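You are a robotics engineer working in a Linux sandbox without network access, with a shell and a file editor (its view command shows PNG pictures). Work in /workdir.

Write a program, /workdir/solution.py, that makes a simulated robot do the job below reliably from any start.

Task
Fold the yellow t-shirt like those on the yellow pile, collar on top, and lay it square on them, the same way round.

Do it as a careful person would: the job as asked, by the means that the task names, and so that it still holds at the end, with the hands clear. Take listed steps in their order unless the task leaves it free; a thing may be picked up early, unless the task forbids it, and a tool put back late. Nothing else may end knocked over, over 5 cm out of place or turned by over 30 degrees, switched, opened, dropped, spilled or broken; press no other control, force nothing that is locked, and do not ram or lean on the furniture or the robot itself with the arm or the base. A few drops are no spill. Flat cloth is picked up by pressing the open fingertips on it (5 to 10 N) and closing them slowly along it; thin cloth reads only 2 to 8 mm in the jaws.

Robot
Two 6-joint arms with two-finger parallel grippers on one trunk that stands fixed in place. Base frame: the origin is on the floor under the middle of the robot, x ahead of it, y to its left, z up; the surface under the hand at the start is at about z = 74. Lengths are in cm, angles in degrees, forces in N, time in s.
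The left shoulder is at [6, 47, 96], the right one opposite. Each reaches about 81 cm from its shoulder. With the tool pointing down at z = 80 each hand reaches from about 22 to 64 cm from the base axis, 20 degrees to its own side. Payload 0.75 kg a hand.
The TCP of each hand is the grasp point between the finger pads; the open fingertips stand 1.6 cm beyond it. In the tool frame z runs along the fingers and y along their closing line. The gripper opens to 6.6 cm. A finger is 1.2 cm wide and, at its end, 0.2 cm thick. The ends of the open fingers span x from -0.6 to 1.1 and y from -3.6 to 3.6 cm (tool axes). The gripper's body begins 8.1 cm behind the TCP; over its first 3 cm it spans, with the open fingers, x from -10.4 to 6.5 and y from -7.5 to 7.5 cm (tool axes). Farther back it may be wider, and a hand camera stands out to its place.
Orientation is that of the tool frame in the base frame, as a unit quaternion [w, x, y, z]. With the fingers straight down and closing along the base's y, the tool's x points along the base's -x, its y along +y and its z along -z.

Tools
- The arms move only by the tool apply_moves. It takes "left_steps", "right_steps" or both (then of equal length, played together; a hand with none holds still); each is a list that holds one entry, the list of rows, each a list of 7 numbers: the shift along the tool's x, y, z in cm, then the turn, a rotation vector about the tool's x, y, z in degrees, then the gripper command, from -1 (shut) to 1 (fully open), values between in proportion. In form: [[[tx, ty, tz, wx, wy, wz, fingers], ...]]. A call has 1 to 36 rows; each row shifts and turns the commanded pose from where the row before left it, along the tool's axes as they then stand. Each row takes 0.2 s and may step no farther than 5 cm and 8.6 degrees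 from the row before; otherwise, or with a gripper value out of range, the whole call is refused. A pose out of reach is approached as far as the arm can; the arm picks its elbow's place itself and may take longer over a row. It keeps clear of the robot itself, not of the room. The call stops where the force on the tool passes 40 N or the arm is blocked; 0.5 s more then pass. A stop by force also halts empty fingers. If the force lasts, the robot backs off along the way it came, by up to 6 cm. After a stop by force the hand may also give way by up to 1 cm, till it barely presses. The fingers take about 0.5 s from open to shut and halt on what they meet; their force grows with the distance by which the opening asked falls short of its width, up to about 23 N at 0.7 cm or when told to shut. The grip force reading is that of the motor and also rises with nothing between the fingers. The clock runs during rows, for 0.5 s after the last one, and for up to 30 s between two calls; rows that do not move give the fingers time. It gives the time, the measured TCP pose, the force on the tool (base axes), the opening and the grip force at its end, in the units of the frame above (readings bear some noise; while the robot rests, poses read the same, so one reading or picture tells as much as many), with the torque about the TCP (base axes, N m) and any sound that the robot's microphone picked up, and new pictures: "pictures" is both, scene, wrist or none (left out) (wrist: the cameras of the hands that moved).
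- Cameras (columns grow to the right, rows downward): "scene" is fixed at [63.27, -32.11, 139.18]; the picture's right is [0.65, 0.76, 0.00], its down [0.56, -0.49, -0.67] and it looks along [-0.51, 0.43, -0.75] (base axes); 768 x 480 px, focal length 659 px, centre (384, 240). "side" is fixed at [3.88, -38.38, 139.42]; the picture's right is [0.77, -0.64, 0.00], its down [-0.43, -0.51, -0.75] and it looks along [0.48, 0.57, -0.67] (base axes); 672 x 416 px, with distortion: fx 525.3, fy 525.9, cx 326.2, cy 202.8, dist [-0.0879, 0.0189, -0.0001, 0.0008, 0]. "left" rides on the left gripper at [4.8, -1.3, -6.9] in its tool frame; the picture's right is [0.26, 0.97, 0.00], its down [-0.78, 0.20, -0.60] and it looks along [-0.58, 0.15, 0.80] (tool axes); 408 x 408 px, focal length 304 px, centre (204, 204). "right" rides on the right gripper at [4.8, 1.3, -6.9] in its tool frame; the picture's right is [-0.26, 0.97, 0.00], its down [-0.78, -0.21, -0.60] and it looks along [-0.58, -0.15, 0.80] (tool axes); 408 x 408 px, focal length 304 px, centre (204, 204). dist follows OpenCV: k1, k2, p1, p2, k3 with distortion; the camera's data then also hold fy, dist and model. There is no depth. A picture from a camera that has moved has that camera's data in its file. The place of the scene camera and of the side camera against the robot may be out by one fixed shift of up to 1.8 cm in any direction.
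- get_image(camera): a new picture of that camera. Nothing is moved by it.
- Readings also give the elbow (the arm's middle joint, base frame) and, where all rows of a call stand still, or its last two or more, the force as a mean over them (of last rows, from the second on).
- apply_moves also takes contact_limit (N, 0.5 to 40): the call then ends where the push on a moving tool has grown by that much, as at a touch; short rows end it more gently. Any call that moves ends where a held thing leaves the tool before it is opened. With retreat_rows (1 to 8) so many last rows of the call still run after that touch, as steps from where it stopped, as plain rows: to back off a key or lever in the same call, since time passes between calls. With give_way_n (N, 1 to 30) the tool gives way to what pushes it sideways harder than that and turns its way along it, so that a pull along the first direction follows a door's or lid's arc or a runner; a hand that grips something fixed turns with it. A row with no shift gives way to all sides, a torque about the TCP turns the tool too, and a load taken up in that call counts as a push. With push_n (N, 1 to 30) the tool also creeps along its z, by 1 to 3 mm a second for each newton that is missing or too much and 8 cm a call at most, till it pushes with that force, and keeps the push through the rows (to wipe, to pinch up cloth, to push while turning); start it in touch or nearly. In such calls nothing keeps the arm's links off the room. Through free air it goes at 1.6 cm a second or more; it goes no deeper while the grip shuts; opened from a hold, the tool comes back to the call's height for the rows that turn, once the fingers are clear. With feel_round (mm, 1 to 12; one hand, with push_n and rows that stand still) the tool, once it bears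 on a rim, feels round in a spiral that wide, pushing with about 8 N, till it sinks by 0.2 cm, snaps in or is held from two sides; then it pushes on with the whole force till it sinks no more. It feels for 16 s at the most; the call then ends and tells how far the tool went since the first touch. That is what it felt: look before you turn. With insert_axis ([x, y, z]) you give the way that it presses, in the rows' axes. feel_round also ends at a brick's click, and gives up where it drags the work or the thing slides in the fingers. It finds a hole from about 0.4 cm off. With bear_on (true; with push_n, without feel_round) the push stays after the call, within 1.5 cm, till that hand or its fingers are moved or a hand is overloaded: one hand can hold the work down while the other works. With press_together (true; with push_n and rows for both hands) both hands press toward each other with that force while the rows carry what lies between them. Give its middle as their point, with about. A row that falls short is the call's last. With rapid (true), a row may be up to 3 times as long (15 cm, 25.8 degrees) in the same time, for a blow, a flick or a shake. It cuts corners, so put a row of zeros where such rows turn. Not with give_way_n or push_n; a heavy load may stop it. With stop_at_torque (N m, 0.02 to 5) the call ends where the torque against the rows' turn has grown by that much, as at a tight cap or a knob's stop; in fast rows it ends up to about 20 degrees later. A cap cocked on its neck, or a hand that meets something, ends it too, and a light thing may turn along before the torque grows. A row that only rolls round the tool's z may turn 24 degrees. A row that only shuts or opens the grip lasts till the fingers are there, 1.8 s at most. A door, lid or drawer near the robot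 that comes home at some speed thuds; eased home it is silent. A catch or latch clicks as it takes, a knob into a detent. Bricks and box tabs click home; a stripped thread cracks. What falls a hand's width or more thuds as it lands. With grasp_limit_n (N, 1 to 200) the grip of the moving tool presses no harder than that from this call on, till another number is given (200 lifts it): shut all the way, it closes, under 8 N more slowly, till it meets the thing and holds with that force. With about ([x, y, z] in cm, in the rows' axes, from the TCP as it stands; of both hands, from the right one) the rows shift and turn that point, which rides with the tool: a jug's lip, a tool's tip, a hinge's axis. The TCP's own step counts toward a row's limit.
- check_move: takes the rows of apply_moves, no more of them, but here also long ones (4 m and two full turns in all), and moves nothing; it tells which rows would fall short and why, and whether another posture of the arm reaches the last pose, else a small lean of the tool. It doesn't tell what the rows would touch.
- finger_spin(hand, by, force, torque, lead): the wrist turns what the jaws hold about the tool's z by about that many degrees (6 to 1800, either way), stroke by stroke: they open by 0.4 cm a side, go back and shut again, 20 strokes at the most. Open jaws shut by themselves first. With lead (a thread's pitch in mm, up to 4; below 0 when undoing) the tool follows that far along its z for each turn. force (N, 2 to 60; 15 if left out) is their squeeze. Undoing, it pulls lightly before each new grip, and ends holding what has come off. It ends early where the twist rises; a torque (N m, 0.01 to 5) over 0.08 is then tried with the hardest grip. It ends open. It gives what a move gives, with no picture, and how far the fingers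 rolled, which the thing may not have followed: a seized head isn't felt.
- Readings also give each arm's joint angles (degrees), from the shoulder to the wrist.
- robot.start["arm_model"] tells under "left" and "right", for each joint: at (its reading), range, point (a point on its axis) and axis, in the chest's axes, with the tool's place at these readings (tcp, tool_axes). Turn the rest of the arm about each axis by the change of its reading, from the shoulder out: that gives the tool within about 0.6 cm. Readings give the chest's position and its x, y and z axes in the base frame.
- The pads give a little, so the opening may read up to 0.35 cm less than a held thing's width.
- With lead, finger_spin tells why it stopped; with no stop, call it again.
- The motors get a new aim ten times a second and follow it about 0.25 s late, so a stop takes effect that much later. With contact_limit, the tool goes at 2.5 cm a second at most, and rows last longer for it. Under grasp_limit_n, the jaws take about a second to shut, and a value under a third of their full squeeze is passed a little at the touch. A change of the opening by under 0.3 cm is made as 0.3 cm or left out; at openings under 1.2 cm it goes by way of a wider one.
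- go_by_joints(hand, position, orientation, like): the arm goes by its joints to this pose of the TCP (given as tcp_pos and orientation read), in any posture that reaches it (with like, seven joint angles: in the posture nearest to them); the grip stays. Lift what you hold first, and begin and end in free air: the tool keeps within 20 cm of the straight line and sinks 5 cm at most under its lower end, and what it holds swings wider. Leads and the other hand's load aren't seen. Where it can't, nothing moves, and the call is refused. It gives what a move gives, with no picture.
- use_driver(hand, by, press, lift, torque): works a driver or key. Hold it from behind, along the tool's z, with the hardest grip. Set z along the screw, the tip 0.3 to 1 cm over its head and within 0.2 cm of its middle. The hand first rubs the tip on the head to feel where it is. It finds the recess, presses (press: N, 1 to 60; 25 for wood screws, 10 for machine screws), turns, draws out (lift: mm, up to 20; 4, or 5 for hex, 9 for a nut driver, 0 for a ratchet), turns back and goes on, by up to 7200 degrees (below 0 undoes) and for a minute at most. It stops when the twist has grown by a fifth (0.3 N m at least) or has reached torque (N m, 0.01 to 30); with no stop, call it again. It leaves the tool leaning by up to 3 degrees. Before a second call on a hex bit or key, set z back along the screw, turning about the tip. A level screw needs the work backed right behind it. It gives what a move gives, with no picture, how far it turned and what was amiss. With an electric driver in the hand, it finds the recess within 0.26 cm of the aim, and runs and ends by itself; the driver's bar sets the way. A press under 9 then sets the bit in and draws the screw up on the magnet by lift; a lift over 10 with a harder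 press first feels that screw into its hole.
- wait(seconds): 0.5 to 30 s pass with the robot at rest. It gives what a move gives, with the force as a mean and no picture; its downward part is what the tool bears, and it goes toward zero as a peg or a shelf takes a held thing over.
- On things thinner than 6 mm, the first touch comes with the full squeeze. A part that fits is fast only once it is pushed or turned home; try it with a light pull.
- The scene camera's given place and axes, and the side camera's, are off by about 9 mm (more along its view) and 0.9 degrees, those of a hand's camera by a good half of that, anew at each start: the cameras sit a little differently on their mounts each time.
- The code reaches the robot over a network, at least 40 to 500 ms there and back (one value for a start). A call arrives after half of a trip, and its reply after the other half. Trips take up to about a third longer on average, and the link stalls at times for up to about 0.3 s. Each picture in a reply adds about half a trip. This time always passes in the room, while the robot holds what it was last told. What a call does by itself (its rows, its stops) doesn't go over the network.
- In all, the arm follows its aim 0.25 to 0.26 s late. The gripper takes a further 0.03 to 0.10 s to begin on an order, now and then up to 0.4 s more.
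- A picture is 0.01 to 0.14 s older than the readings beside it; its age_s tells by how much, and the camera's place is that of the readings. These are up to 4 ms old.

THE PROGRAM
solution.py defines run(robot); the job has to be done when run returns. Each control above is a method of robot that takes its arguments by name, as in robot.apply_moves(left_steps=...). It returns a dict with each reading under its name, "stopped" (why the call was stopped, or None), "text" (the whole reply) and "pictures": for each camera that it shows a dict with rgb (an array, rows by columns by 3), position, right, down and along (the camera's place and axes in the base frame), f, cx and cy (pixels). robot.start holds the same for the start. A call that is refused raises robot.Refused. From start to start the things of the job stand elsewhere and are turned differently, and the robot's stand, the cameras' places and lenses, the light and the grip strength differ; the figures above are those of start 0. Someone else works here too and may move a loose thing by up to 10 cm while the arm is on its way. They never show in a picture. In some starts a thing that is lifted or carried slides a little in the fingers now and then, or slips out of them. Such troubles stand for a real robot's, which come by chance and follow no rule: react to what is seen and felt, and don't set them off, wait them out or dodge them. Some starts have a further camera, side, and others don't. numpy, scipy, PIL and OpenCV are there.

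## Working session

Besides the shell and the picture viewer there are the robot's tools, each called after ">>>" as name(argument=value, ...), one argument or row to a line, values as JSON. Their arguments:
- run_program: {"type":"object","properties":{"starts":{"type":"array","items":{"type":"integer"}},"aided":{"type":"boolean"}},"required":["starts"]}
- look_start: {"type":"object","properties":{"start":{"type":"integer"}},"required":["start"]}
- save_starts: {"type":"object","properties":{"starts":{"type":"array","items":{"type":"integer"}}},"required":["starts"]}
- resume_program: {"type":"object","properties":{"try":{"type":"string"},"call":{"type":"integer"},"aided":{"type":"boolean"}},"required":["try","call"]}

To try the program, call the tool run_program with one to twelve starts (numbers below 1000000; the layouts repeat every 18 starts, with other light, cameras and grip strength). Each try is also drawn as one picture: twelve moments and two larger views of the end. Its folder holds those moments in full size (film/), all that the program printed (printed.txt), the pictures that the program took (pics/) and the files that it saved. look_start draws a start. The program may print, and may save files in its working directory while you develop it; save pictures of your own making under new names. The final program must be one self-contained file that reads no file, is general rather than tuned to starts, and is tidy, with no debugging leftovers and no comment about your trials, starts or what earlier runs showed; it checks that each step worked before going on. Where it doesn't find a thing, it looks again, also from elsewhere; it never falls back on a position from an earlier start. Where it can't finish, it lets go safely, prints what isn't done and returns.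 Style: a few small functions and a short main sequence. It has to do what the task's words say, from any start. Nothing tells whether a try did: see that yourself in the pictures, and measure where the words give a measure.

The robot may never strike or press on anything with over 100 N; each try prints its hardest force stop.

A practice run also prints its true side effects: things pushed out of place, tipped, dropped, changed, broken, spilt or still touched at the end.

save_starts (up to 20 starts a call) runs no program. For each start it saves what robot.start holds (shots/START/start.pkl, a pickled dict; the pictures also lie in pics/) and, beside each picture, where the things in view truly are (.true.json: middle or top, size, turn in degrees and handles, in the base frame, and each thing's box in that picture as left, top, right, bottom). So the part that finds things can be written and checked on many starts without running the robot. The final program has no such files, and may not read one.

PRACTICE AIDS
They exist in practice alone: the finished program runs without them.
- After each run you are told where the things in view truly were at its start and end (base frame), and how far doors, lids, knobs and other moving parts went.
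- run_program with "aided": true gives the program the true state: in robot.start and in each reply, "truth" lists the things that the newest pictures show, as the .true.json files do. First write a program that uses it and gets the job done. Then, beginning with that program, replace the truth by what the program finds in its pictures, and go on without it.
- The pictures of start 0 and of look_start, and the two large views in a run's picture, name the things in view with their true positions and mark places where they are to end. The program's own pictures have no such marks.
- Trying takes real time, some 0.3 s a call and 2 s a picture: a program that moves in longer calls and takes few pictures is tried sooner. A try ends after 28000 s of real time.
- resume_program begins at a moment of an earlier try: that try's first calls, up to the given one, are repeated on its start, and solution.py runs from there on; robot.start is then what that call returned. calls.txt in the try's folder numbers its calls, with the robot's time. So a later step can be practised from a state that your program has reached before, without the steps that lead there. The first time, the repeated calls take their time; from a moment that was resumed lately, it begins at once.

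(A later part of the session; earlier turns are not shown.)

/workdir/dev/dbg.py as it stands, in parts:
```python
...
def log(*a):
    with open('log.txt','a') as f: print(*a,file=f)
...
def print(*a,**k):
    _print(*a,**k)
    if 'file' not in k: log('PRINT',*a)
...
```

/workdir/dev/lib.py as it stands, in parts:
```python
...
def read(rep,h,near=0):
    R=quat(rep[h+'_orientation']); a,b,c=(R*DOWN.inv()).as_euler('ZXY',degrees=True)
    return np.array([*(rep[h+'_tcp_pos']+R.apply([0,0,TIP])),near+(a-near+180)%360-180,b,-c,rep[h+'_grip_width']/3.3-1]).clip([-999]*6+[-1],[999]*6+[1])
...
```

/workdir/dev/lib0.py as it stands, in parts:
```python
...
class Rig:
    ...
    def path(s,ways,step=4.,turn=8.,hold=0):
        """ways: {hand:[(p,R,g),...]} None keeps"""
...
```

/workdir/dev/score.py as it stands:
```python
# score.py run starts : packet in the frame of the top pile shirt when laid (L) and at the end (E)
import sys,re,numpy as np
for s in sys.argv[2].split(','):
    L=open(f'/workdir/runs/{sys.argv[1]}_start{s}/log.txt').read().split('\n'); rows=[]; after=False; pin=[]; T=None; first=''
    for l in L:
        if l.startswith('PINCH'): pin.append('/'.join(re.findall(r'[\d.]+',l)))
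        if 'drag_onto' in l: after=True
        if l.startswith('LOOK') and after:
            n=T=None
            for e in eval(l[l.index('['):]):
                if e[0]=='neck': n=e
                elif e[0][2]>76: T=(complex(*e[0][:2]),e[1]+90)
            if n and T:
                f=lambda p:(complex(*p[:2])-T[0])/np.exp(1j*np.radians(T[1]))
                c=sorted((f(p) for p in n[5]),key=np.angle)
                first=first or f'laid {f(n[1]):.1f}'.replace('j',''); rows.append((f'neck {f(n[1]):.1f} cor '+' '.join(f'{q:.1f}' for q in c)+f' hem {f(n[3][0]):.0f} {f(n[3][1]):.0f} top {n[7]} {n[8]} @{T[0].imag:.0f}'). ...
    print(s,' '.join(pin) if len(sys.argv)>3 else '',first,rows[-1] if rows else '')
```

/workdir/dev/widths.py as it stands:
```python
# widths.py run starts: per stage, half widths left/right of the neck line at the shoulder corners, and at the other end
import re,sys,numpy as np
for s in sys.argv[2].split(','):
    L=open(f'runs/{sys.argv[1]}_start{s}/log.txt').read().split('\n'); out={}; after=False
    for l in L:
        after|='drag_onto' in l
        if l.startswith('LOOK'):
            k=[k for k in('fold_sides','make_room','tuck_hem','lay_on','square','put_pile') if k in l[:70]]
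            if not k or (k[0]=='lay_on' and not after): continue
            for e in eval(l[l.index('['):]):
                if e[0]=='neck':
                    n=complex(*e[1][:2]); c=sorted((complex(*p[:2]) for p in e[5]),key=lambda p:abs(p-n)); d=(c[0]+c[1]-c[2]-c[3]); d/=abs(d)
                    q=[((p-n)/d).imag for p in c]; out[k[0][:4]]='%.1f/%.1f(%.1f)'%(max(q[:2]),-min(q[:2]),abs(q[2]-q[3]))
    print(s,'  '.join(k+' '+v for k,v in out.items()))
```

View /tmp/a.png

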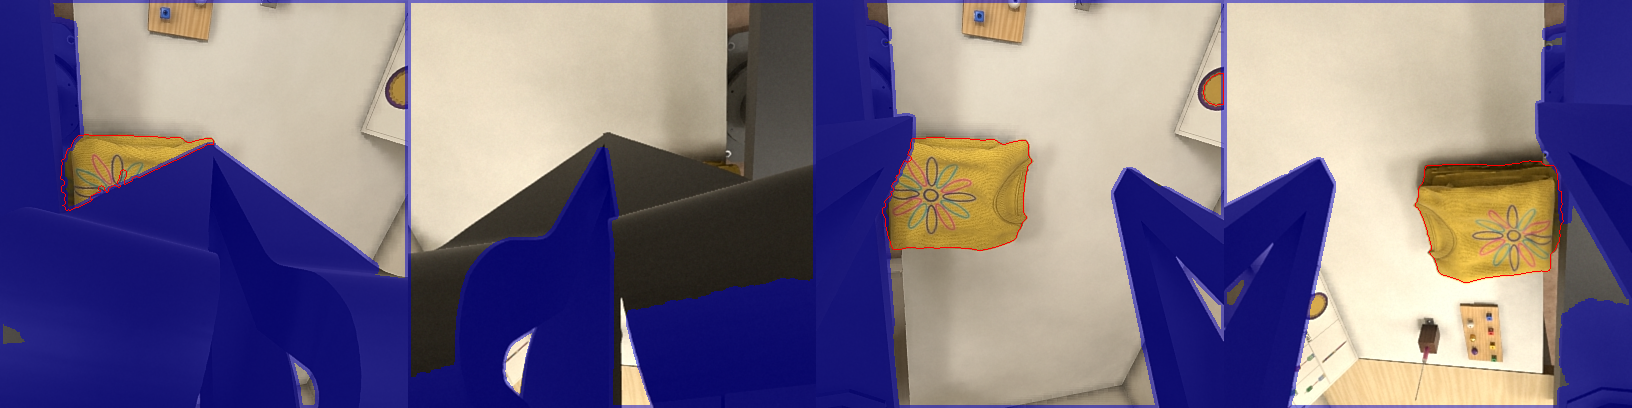

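```bash
cd /workdir; cat > /tmp/l.py <<'E'
import glob,cv2,numpy as np,os
R=[]
for f in glob.glob('/workdir/runs/02[124]_start*/pics/*t.png'):
    if os.path.basename(f).startswith('000'): continue
    rgb=cv2.GaussianBlur(cv2.imread(f)[:,:,::-1].astype('f'),(0,0),.8); r,g,b=rgb.transpose(2,0,1)
    tone=(np.minimum(r,g)-b)/(np.minimum(r,g)+6)*(g>.55*r)*(g<1.15*r); k=tone>.5
    fing=np.percentile(rgb[395:403].max(2)[:,np.r_[5:25,383:403]],[50,95])
    R.append((k.sum(),np.median(r[k]) if k.any() else 0,np.percentile(r,85),np.median(tone[k]) if k.any() else 0,*fing))
R=np.array(R); print(len(R)); np.set_printoptions(precision=2,suppress=True)
P=[0,1,10,50,90,99,100]
for name,k in(('many',R[:,0]>3000),('few',R[:,0]<=3000)):
    print(name,k.sum(),'yellow/p85',np.percentile(R[k,1]/R[k,2],P),'level',np.percentile(R[k,3],P),'p85',np.percentile(R[k,2],P),'finger/p85',np.percentile(R[k,4]/R[k,2],P))
E
python3 /tmp/l.py
```

```text
1671
many 1491 yellow/p85 [0.49 0.6  0.79 0.87 0.92 0.96 1.03] level [0.54 0.55 0.57 0.59 0.61 0.64 0.67] p85 [ 84.6  111.26 148.78 189.51 226.98 252.64 254.66] finger/p85 [0.04 0.05 0.12 0.17 0.28 0.75 1.06]
few 180 yellow/p85 [0.   0.3  0.52 0.81 0.94 0.97 0.97] level [0.   0.51 0.53 0.56 0.61 0.63 0.64] p85 [135.07 142.4  159.43 186.22 224.56 243.67 251.5 ] finger/p85 [0.04 0.04 0.11 0.19 0.24 0.27 0.29]
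```

```bash
cd /workdir; grep -h VARIANT runs/022_start*/log.txt | cut -c1-150; grep -n -A22 "^def square" runs/022_start0/solution.py | head -40; grep -n -B2 -A3 "square" runs/022_start0/solution.py | sed -n 1,60p | grep -v "^--" | tail -14
```

```text
VARIANT 10 {'DRAG_H': 7}
VARIANT 11 {'DRAG_H': 7}
VARIANT 12 {'DRAG_H': 7}
VARIANT 14 {'DRAG_H': 4.5}
VARIANT 15 {'DRAG_H': 4.5}
VARIANT 16 {'SQUARE': 8.8}
VARIANT 17 {'DRAG_H': 7, 'RISE': [(2, 5, 10)], 'SQUARE': 8.0}
VARIANT 2 {'DRAG_H': 7, 'SQUARE': 8.8}
VARIANT 4 {'SQUARE': 8.0}
VARIANT 5 {'DRAG_H': 4.5, 'RISE': [(2, 5, 10)]}
VARIANT 6 {'DRAG_H': 4.5}
VARIANT 8 {'SQUARE': 8.8}grep: runs/022_start0/solution.py: No such file or directory
grep: runs/022_start0/solution.py: No such file or directory
```

```bash
cd /workdir; grep -n -A22 "^def square" runs/022_start8/solution.py | head -30; for s in 16 17 2 4 8; do grep -E "square|lay_on_pile/pile" runs/022_start$s/log.txt | cut -c1-150 | sed 's/  */ /g' | grep -v hover | head -9; done; python3 dev/score.py 022 16,17,2,4,8
```

```text
1020:def square(pile):
1021-    arms=pile.arms; F=pile.frame
1022-    def P(h,u,half,z): return pose(F.world(u+1j*(0.5+SIDE[h]*half)),z,angle(F.direction)-90*SIDE[h],0,12,1)
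1023-    with arms.guard():
1024-        arms.hover({h:P(h,5,15,78.2) for h in HANDS})
1025-        arms.follow({h:[P(h,5,SQUARE,78.6)] for h in HANDS},step=1,hold=2,**SNAP)
1026-        arms.follow({h:[P(h,5,14,78.8)] for h in HANDS},step=2)
1027-    pile.look(grips=(-1,))
1028-def _back(old,pile):
1029-    if SQUARE and pile.top>PILE_TOP: square(pile)
1030-    old(pile)
1031-wrap('put_pile_back',_back)
1032-_run=run
1033-def run(robot):
1034-    k=KEYS.get(tuple(robot.start['pictures']['scene']['position'].round(1)),-1)
1035-    v=VARIANTS.get(k,{}); globals().update(v); log('VARIANT',k,v)
1036-    try: _run(robot)
1037-    except Exception: log('CRASH',traceback.format_exc()[-600:])
1038-SNAP=dict(pictures='both')
1039-CH=[(2,5,10)]
1040-VARIANTS={8:dict(SQUARE=8.8),4:dict(SQUARE=8.0),16:dict(SQUARE=8.8),10:dict(DRAG_H=7),12:dict(DRAG_H=7),2:dict(DRAG_H=7,SQUARE=8.8),11:dict(DRAG_H=7),
1041- 14:dict(DRAG_H=4.5),15:dict(DRAG_H=4.5),6:dict(DRAG_H=4.5),17:dict(DRAG_H=7,RISE=CH,SQUARE=8.0),5:dict(DRAG_H=4.5,RISE=CH)}
 78 lay_on_pile/pile/views t=214 l [ 28. 24. 115. -92. 11. -8. -1.] off [-0. -0.1 -0.9 -0.9 -1. -1.1] F [ 0.3 -1.2 -0.2] w 0.0 
 78 lay_on_pile/pile/views t=214 r [ 28. -24. 115. 92. -11. -8. -1.] off [-0.2 0.2 -0.6 0.3 0.4 -0.4] F [-1. -0.8 -1.3] w 0.0 
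 79 lay_on_pile/pile/views t=216 l [ 28. 24. 115. -92. 11. -8. 1.] off [ 0. -0. -0.9 -1. -0.7 -1.3] F [1. 0.4 1.2] w 6.58 
 79 lay_on_pile/pile/views t=216 r [ 28. -24. 115. 92. -11. -8. 1.] off [-0.2 0.2 -0.5 0.4 0.3 -0.4] F [-0.8 -0.5 -1.9] w 6.58 
LOOK 13 call 79 lay_on_pile/pile [('neck', [78.4, 0.9, 74.2], 'own', [[42.4, 0.1, 74.2], [52.0, -13.3, 75.1], [69.5, 4.4, 74.5], [69.6, 1.5, 75.0]], '
 90 lay_on_pile/pile/views t=258 l [ 28. 24. 115. -92. 11. -8. -1.] off [ 0. -0.7 -1.3 -0.8 -1.6 -1.7] F [-0.4 0.1 -2.7] w 0.0 
 90 lay_on_pile/pile/views t=258 r [ 28. -24. 115. 92. -11. -8. -1.] off [ 0. 0.6 -1.2 0.8 1.1 -1.4] F [-0.5 0.6 -2.7] w 0.0 
 91 lay_on_pile/pile/views t=260 l [ 28. 24. 115. -92. 11. -8. 1.] off [ 0. -0.5 -1.2 -0.9 -1.5 -2. ] F [-1.2 0.6 -1.8] w 6.58 
 91 lay_on_pile/pile/views t=260 r [ 28. -24. 115. 92. -11. -8. 1.] off [ 0. 0.5 -1.1 0.8 1. -1.4] F [-0.6 0.4 -2.1] w 6.58 
 85 lay_on_pile/pile/views t=258 l [ 28. 24. 115. -92. 11. -8. -1.] off [ 0. -0.3 -0.7 -0.7 -1. -1. ] F [ 1.2 -0.9 2.1] w 0.0 
 85 lay_on_pile/pile/views t=258 r [ 28. -24. 115. 92. -11. -8. -1.] off [-0. 0.1 -0.7 0.1 0.3 -0.1] F [ 0.4 -0.8 -1.3] w 0.0 
 86 lay_on_pile/pile/views t=260 l [ 28. 24. 115. -92. 11. -8. 1.] off [ 0. -0.3 -0.7 -0.9 -1.1 -1. ] F [-0.5 1.4 -0.9] w 6.6 
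 86 lay_on_pile/pile/views t=260 r [ 28. -24. 115. 92. -11. -8. 1.] off [-0. 0.1 -0.6 0.3 0.1 -0.2] F [1.1 2. 1.1] w 6.6 
LOOK 14 call 86 lay_on_pile/pile [('neck', [78.2, 1.6, 74.2], 'own', [[48.6, 1.8, 74.1], [45.2, -1.1, 74.2], [71.2, 4.3, 75.4], [69.9, 5.9, 75.1]], 'c
 96 lay_on_pile/pile/views t=294 l [ 28. 24. 115. -92. 11. -8. -1.] off [ 0. -0.3 -1.4 -0.8 -1.7 -1.8] F [ 0.3 -0.8 -2.3] w 0.0 
 96 lay_on_pile/pile/views t=294 r [ 28. -24. 115. 92. -11. -8. -1.] off [ 0.2 0.4 -1.4 0.6 1.8 -1.5] F [ 0.6 2.3 -0.4] w 0.0 
 97 lay_on_pile/pile/views t=297 l [ 28. 24. 115. -92. 11. -8. 1.] off [ 0. -0.3 -1.2 -0.7 -1.6 -1.5] F [-1.5 1.2 -2.2] w 6.6 
 97 lay_on_pile/pile/views t=297 r [ 28. -24. 115. 92. -11. -8. 1.] off [ 0.2 0.3 -1.2 0.8 1.6 -1.7] F [ 0.4 2.4 -0.5] w 6.6 
 71 lay_on_pile/pile/views t=190 l [ 28. 24. 115. -92. 11. -8. -1.] off [ 0.1 -0.2 -1. -1. -1.3 -1. ] F [-1.2 0.4 -1.7] w 0.0 
 71 lay_on_pile/pile/views t=190 r [ 28. -24. 115. 92. -11. -8. -1.] off [ 0.1 0.3 -0.6 0.3 0.7 -0.3] F [ 0.9 0.6 -1.5] w 0.0 
 72 lay_on_pile/pile/views t=192 l [ 28. 24. 115. -92. 11. -8. 1.] off [ 0.1 -0.2 -0.9 -1. -1.1 -1.1] F [-0.2 0.2 -1.4] w 6.6 
 72 lay_on_pile/pile/views t=192 r [ 28. -24. 115. 92. -11. -8. 1.] off [ 0.1 0.3 -0.6 0.3 0.6 -0.2] F [ 0.5 1.1 -0.7] w 6.6 
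LOOK 12 call 72 lay_on_pile/pile [('neck', [78.7, 0.4, 74.2], 'own', [[53.4, 2.5, 74.1], [53.0, -10.0, 75.3], [68.6, 5.0, 74.5], [70.1, 1.5, 75.0]], '
 82 lay_on_pile/pile/views t=220 l [ 28. 24. 115. -92. 11. -8. -1.] off [-0.1 -0.4 -1.4 -0.5 -1.5 -1.6] F [ 0.3 0.2 -2.1] w 0.0 
 82 lay_on_pile/pile/views t=220 r [ 28. -24. 115. 92. -11. -8. -1.] off [-0.2 0.5 -1.3 0.8 1.4 -2.1] F [-0.3 -0.7 -2.4] w 0.0 
 83 lay_on_pile/pile/views t=222 l [ 28. 24. 115. -92. 11. -8. 1.] off [-0. -0.2 -1.1 -0.4 -1. -1.6] F [ 0.4 -1.1 -0.3] w 6.6 
 83 lay_on_pile/pile/views t=222 r [ 28. -24. 115. 92. -11. -8. 1.] off [-0.2 0.5 -1.3 0.9 1.4 -1.9] F [1.2 0.8 0.4] w 6.6 
 87 lay_on_pile/pile/views t=241 l [ 28. 24. 115. -92. 11. -8. -1.] off [-0.1 -0.4 -0.7 -0.8 -0.8 -0.9] F [-0.5 -2. -0.3] w 0.0 
 87 lay_on_pile/pile/views t=241 r [ 28. -24. 115. 92. -11. -8. -1.] off [-0.2 -0. -0.7 0.4 0.4 -0.6] F [ 0.4 0. -2.1] w 0.0 
 88 lay_on_pile/pile/views t=243 l [ 28. 24. 115. -92. 11. -8. 1.] off [-0.1 -0.4 -0.7 -0.8 -0.8 -1. ] F [-0.2 -0.4 0. ] w 6.58 
 88 lay_on_pile/pile/views t=243 r [ 28. -24. 115. 92. -11. -8. 1.] off [-0.2 -0. -0.7 0.4 0.4 -0.5] F [ 0.4 -0.3 -1.3] w 6.58 
LOOK 14 call 88 lay_on_pile/pile [('neck', [77.7, 0.1, 74.2], 'own', [[53.5, 0.7, 74.3], [47.1, -7.5, 74.2], [68.4, 3.0, 74.6], [70.8, -7.7, 74.1]], '
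 98 lay_on_pile/pile/views t=269 l [ 28. 24. 115. -92. 11. -8. -1.] off [-0.1 -0.6 -1.5 -0.7 -1.4 -2.3] F [ 1.5 -1.1 -0.2] w 0.0 
 98 lay_on_pile/pile/views t=269 r [ 28. -24. 115. 92. -11. -8. -1.] off [ 0. 0.4 -1.2 0.9 1.6 -1.8] F [-0.2 1.4 -1.9] w 0.0 
 99 lay_on_pile/pile/views t=271 l [ 28. 24. 115. -92. 11. -8. 1.] off [-0.1 -0.6 -1.4 -0.7 -1.2 -2.1] F [ 0.2 -0.7 -1.3] w 6.6 
 99 lay_on_pile/pile/views t=271 r [ 28. -24. 115. 92. -11. -8. 1.] off [ 0. 0.3 -1.1 0.8 1.5 -1.7] F [ 0.5 0.6 -2.4] w 6.6 
 85 lay_on_pile/pile/views t=231 l [ 28. 24. 115. -92. 11. -8. -1.] off [-0.1 -0.2 -0.7 -0.6 -0.9 -1.3] F [-0.3 0.6 1.2] w 0.0 
 85 lay_on_pile/pile/views t=231 r [ 28. -24. 115. 92. -11. -8. -1.] off [-0.3 0.1 -0.6 0.2 0.4 -0.5] F [ 0.3 0.1 -1.6] w 0.0 
 86 lay_on_pile/pile/views t=233 l [ 28. 24. 115. -92. 11. -8. 1.] off [-0.1 -0.2 -0.7 -0.6 -0.9 -1.2] F [ 0.8 -1.1 0.2] w 6.6 
 86 lay_on_pile/pile/views t=233 r [ 28. -24. 115. 92. -11. -8. 1.] off [-0.3 0.1 -0.6 0.2 0.3 -0.4] F [0.5 0.1 0.3] w 6.6 
LOOK 14 call 86 lay_on_pile/pile [('neck', [77.7, 1.1, 74.2], 'own', [[52.7, 3.5, 74.1], [53.4, -3.2, 74.2], [68.8, 3.7, 74.5], [67.7, -4.0, 74.1]], '
 97 lay_on_pile/pile/views t=266 l [ 28. 24. 115. -92. 11. -8. -1.] off [ 0.1 -0.5 -1.2 -0.8 -1.3 -1.7] F [-1.4 1. -2.6] w 0.0 
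 97 lay_on_pile/pile/views t=266 r [ 28. -24. 115. 92. -11. -8. -1.] off [ 0.3 0.3 -1.1 0.8 1.5 -1.7] F [ 0.6 -0.3 -2.3] w 0.0 
 98 lay_on_pile/pile/views t=269 l [ 28. 24. 115. -92. 11. -8. 1.] off [ 0.2 -0.5 -1.1 -0.7 -1. -1.7] F [ 0.5 0.1 -0.7] w 6.6 
 98 lay_on_pile/pile/views t=269 r [ 28. -24. 115. 92. -11. -8. 1.] off [ 0.3 0.2 -0.8 0.6 1.3 -1.5] F [ 0.6 0.5 -0.6] w 6.6 
16  laid 11.9-0.1 neck 11.9-0.1 cor -9.0-7.0 11.3-8.5 11.9+9.5 -8.7+9.8 hem 10+6 9-9 top 82.4 0.29 @-1
17  laid 12.6+2.9 neck 13.0+1.5 cor -8.0-7.1 12.7-8.0 14.2+8.5 -7.3+9.8 hem 4+1 8-5 top 82.7 0.27 @-45
2  laid 13.0+0.4 neck 12.9+0.0 cor -7.3-8.1 13.7-7.4 12.8+10.0 -7.4+9.7 hem 8+4 10-7 top 82.2 0.28 @-1
4  laid 9.9+1.1 neck 10.4-1.7 cor -11.4-8.4 8.8-9.6 9.8+9.7 -10.6+8.8 hem 7+1 4-10 top 81.6 0.3 @1
8  laid 10.2+2.0 neck 10.5+1.7 cor -10.4-8.8 9.3-8.9 9.4+9.6 -9.9+9.3 hem 5+3 8-4 top 82.0 0.29 @-42
```

```bash
cd /workdir; python3 dev/pick.py 022 8,17,4,16,2 laid,end 1400; python3 dev/widths.py 022 8,17,4,16,2 | cut -c1-200
```

```text
8 fold 8.0/9.4(16.4)  make 8.2/9.7(16.7)  tuck 8.0/9.7(16.4)  lay_ 8.4/10.7(18.5)  squa 8.0/10.6(18.5)  put_ 7.9/10.6(18.2)
17 fold 7.0/9.6(15.4)  make 7.8/9.7(16.4)  tuck 7.6/9.6(13.3)  lay_ 8.4/9.5(17.5)  squa 6.9/9.2(17.5)  put_ 7.0/9.5(17.0)
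4 fold 7.8/8.6(15.5)  make 7.9/8.7(18.6)  tuck 7.8/8.6(16.5)  lay_ 10.8/9.6(17.4)  squa 11.4/7.8(17.2)
16 fold 7.0/8.3(16.5)  make 7.2/8.6(17.1)  tuck 7.1/8.4(20.6)  lay_ 10.3/8.5(16.8)  squa 9.6/8.4(16.8)
2 fold 8.4/7.6(18.8)  make 8.6/7.9(22.1)  tuck 8.4/7.7(17.2)  lay_ 9.9/7.4(17.7)  squa 10.0/7.4(17.8)
```

View /tmp/a.png

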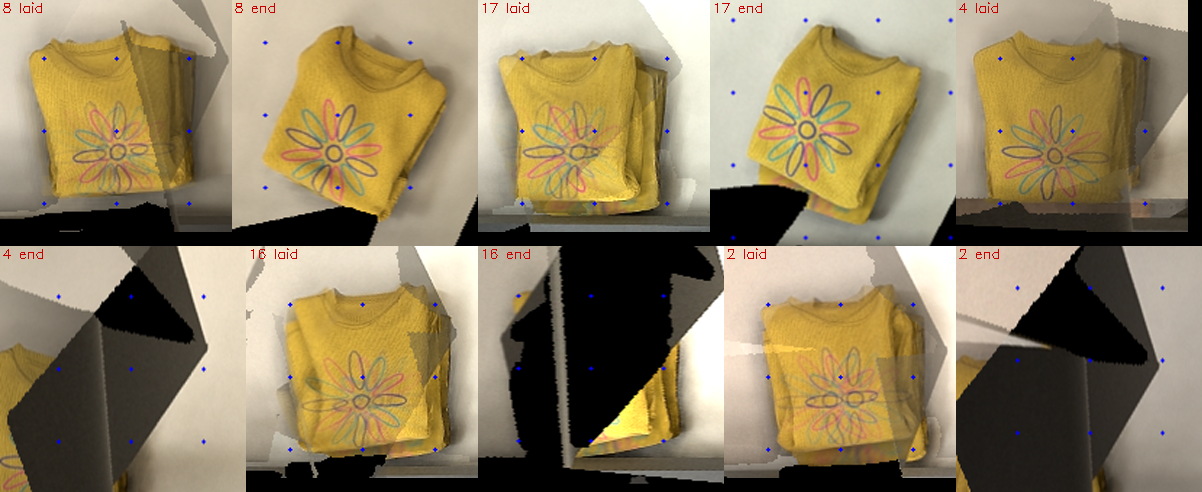

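```bash
cd /workdir; python3 - <<'E'
import cv2,glob,numpy as np
B={11:(70,195),12:(65,190),14:(410,215),3:(160,160),16:(165,130),17:(90,200),13:(305,140)}
ims=[]
for s,(x,y) in B.items():
    im=cv2.imread(glob.glob(f'runs/024_start{s}/film/11_*')[0]); x=max(x,95)
    o=cv2.resize(im[y-75:y+75,x-95:x+95],None,fx=2.4,fy=2.4,interpolation=cv2.INTER_CUBIC); cv2.putText(o,str(s),(3,15),0,.6,(0,0,255),1); ims.append(o)
ims.append(ims[0]*0)
cv2.imwrite('/tmp/a.png',np.vstack([np.hstack(ims[:4]),np.hstack(ims[4:])]))
E
```

```text
(no output)
```

View /tmp/a.png

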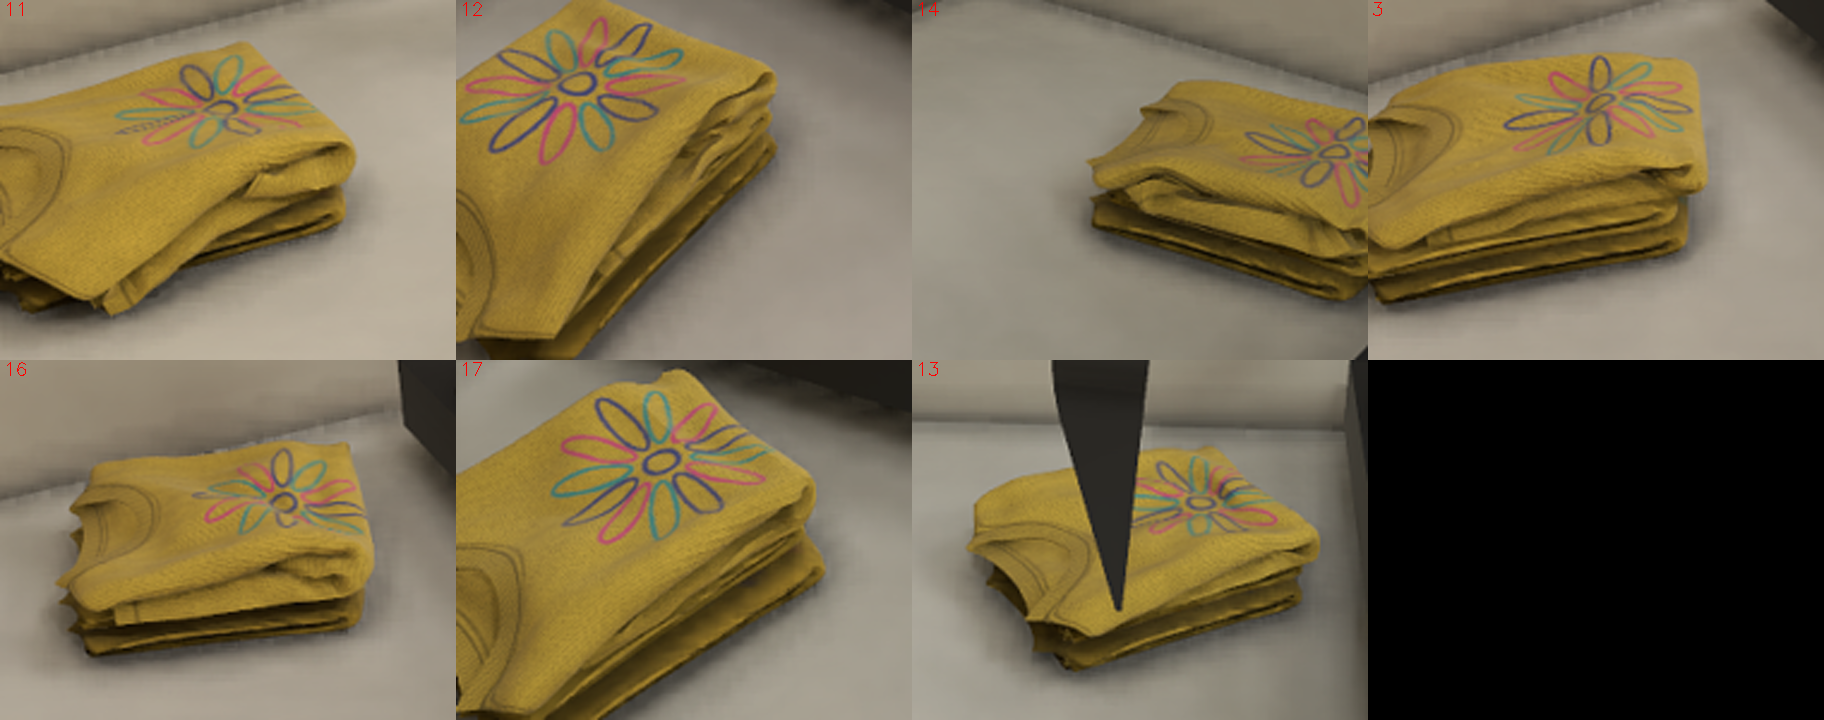

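```bash
cd /workdir; cat > dev/stages.py <<'E'
# stages.py run starts : looks per stage, pinch widths, strips
import sys,re,collections
for s in sys.argv[2].split(','):
    L=open(f'/workdir/runs/{sys.argv[1]}_start{s}/log.txt').read().split('\n')
    c=collections.Counter(re.sub(r'^(\w{1,9}).*',r'\1',l.split()[4]) for l in L if l.startswith('LOOK'))
    pin=[''.join(f'{k}{float(v)*100:.0f}' for k,v in re.findall(r"'(\w)': ([\d.]+)",l)) for l in L if l.startswith('PINCH')]
    st=['/'.join(l.split()[4::2]) for l in L if l.startswith('STRIP')]
    print(s,''.join(str(v) for v in c.values()),' '.join(pin),'|',' '.join(st),'|',[l[6:60] for l in L if l.startswith(('PRINT','CRASH'))] or '')
E
python3 dev/stages.py 024 0,11,15,12,1,2,4,14,3,16,17,13
```

```text
0 2121111323 l59r70 l35r70 l55r74 l59r59 | 42.0/16.5 42.0/15.9 40.6/16.3 32.1/16.3 32.1/16.3 | 
11 2121111433 l30r33 l28r17 r35 l115r123 l62r23 r0 r0 r23 r17 l33r20 r20 r0 l33r35 | 41.5/16.5 41.8/16.0 40.0/16.5 32.0/16.3 29.8/16.3 29.4/16.0 | ['A move was cut short: stopped in row 3 (right hand): t']
15 2121111324 l33r39 l33r41 l119r108 l55r64 l39r55 l64r63 l35r20 r60 | 41.3/15.8 41.1/15.5 39.8/15.8 32.2/15.6 31.5/15.5 | 
12 2121111522 l58r34 l27r34 l54r65 l31r68 | 42.0/15.5 41.2/15.5 40.1/15.5 34.0/15.9 32.0/15.8 | 
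1 2121111524 l32r32 l30r30 l36r64 l58r36 | 43.0/16.6 42.7/16.3 41.5/16.8 32.8/16.8 31.8/16.8 | ['A move was cut short: stopped in row 3 (right hand): t', 'A move was cut short: an arm cannot follow its way']
2 2121111223 l31r33 l27r34 l62r62 l33r34 | 42.2/16.8 41.8/16.2 40.7/17.0 32.5/16.1 31.9/16.1 | 
4 2121111445 l31r34 l34r31 l67r60 l58r34 | 42.5/16.8 42.9/16.5 41.2/17.3 32.7/17.1 31.5/17.0 | ['Not done: the pile is not to be seen']
14 2121111222 l30r61 l57r34 l57r68 l23r65 l65 | 42.2/15.8 41.2/15.5 40.3/16.0 31.5/15.5 30.8/15.5 | 
3 2121111423 l33r26 l31r20 r29 l44r48 l29r18 r187 r51 | 42.1/15.8 39.3/15.5 39.8/15.8 33.6/15.5 32.9/15.5 | 
16 2121111323 l30r33 l30r35 l42r65 l30r35 | 42.5/16.5 42.1/16.0 40.5/16.5 32.3/16.3 31.3/16.0 | 
17 2121111424 l69r69 l62r30 l67r62 l67r37 | 42.5/15.0 41.8/15.0 41.1/15.0 33.4/15.5 33.5/15.1 | ['A move was cut short: stopped in row 1 (left hand): th']
13 2121111223 l33r33 l33r33 l44r63 l22r22 l70r41 | 41.8/17.5 41.5/17.3 40.5/17.8 32.3/17.5 31.1/17.3 | 
```

```bash
cd /workdir; cat > dev/prof.py <<'E'
# prof.py run starts : width of the strip along its length after the second fold
import sys,re,numpy as np
np.set_printoptions(precision=1,suppress=True,linewidth=200); A=[]
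for s in sys.argv[2].split(','):
    L=open(f'/workdir/runs/{sys.argv[1]}_start{s}/log.txt').read().split('\n')
    i=[k for k,l in enumerate(L) if l.startswith('LOOK') and 'fold_sides' in l][-1]
    l=[l for l in L[i:] if l.startswith('PROF')][0]; lo,hi=(np.array(x.split(),float) for x in re.findall(r'\[([^\]]*)\]',l))
    A.append(hi-lo); print(s,hi-lo)
print('mean',np.mean(A,0),'sd',np.std(A,0))
E
python3 dev/prof.py 024 0,11,15,12,1,2,4,14,3,16,17,13; python3 dev/pick.py 024 0,11,15,12,1,2,4,14,3,16,17,13 f2,tuck 1650
```

```text
0 [17.  17.  16.8 16.5 16.5 16.3 16.2 15.3]
11 [16.  16.2 16.3 16.2 16.5 16.5 16.5 12.7]
15 [15.8 15.5 15.5 15.5 16.  15.8 16.   4.5]
12 [16.  15.8 15.3 15.5 15.5 15.8 16.  10.7]
1 [16.8 16.5 16.5 17.  16.7 16.7 16.5 16.5]
2 [16.5 16.  16.3 16.8 17.  17.3 17.2 16.5]
4 [16.7 17.  16.7 16.7 16.8 16.7 16.8 16.3]
14 [15.7 15.3 15.5 15.5 15.7 15.7 16.2 12.8]
3 [15.8 15.5 15.  15.5 15.7 16.2 16.8 16. ]
16 [16.2 16.  16.  16.5 16.5 16.5 16.7 16.7]
17 [16.  15.3 15.  15.  14.8 14.3 14.   7.3]
13 [17.7 17.3 17.5 17.7 17.7 17.8 17.5 16. ]
mean [16.3 16.1 16.  16.2 16.3 16.3 16.4 13.4] sd [0.6 0.7 0.8 0.8 0.7 0.8 0.8 3.9]
```

View /tmp/a.png

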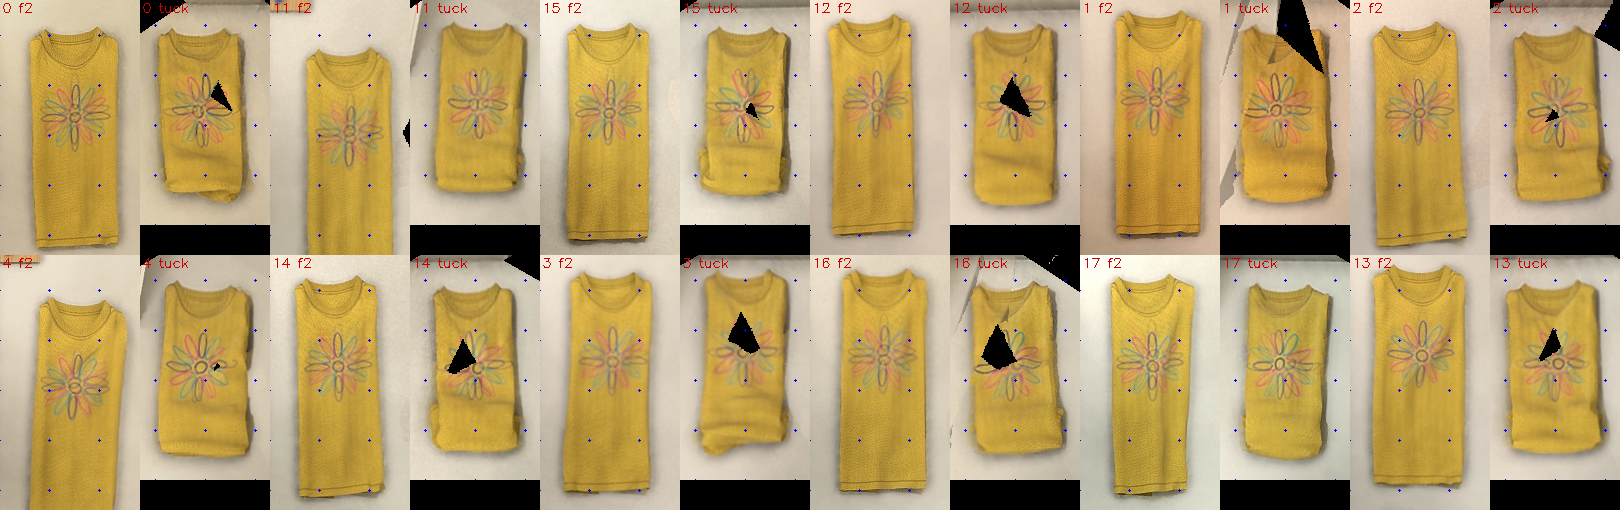

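```bash
cd /workdir; for s in 16 17 2 4 8; do echo == $s; python3 - <<E
import re
L=open('/workdir/runs/022_start$s/log.txt').read().split('\n')
k=[i for i,l in enumerate(L) if ' square' in l][0]
def show(l):
    o=[]
    for e in eval(l[l.index('['):]): o.append(f'neck {e[1][:2]} cor {[c[:2] for c in e[5]]}' if e[0]=='neck' else f'{e[0]} {e[1]+90:.0f}')
    print(' '.join(o))
show([l for l in L[:k] if l.startswith('LOOK')][-1]); print([l for l in L[:k] if l.startswith('PILE')][-1])
for l in [l for l in L[k:] if re.match(r' *\d+ square t',l)][:2]: print(re.sub(' +',' ',l)[:150])
show([l for l in L[k:] if l.startswith('LOOK')][0])
E
done
```

```text
== 16
neck [41.8, -0.7] cor [[42.3, -9.2], [40.1, 9.5], [20.4, 7.0], [22.2, -9.7]] [29.9, -1.6, 77.1] 5
PILE 0.60 30.1-0.8j 6.3
neck [41.3, 1.1] cor [[42.0, -7.3], [39.8, 10.6], [19.4, 7.6], [21.7, -9.0]] [29.5, -0.7, 77.1] 9
== 17
neck [41.3, 4.2] cor [[41.7, -5.3], [40.0, 12.5], [20.2, 10.4], [21.4, -7.1]] [28.9, 0.4, 77.1] 4
PILE 0.68 29.7+1.3j 3.3
neck [41.6, 4.4] cor [[42.2, -4.8], [42.1, 11.3], [20.8, 11.3], [21.6, -6.2]] [29.0, 1.5, 77.1] 7
== 2
neck [41.8, 0.1] cor [[43.4, -7.2], [40.8, 10.0], [20.6, 7.5], [22.6, -10.1]] [28.9, -1.4, 77.1] 5
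PILE 0.48 28.8-1.2j 7.6
neck [41.9, 0.8] cor [[43.7, -6.4], [40.4, 10.7], [20.4, 7.6], [23.0, -10.0]] [29.1, -1.0, 77.1] 8
== 4
neck [41.7, 2.0] cor [[39.9, -7.6], [40.9, 12.8], [20.1, 11.0], [20.9, -6.4]] [31.8, 1.1, 77.1] -1
PILE 0.00 17.2+10.0j -6.9
neck [41.3, 0.1] cor [[40.1, 11.5], [19.8, 9.5], [19.9, -7.7], [40.1, -7.8]] [30.8, 1.3, 77.1] 3
== 8
neck [41.9, 3.8] cor [[42.0, -7.0], [40.3, 12.1], [21.0, 9.5], [22.5, -8.9]] [32.0, 0.6, 77.1] 7
PILE 0.38 32.7+0.2j 10.1
neck [42.0, 3.7] cor [[42.0, -7.0], [40.1, 11.5], [21.1, 9.5], [22.5, -9.0]] [31.8, 0.6, 77.1] 7
```

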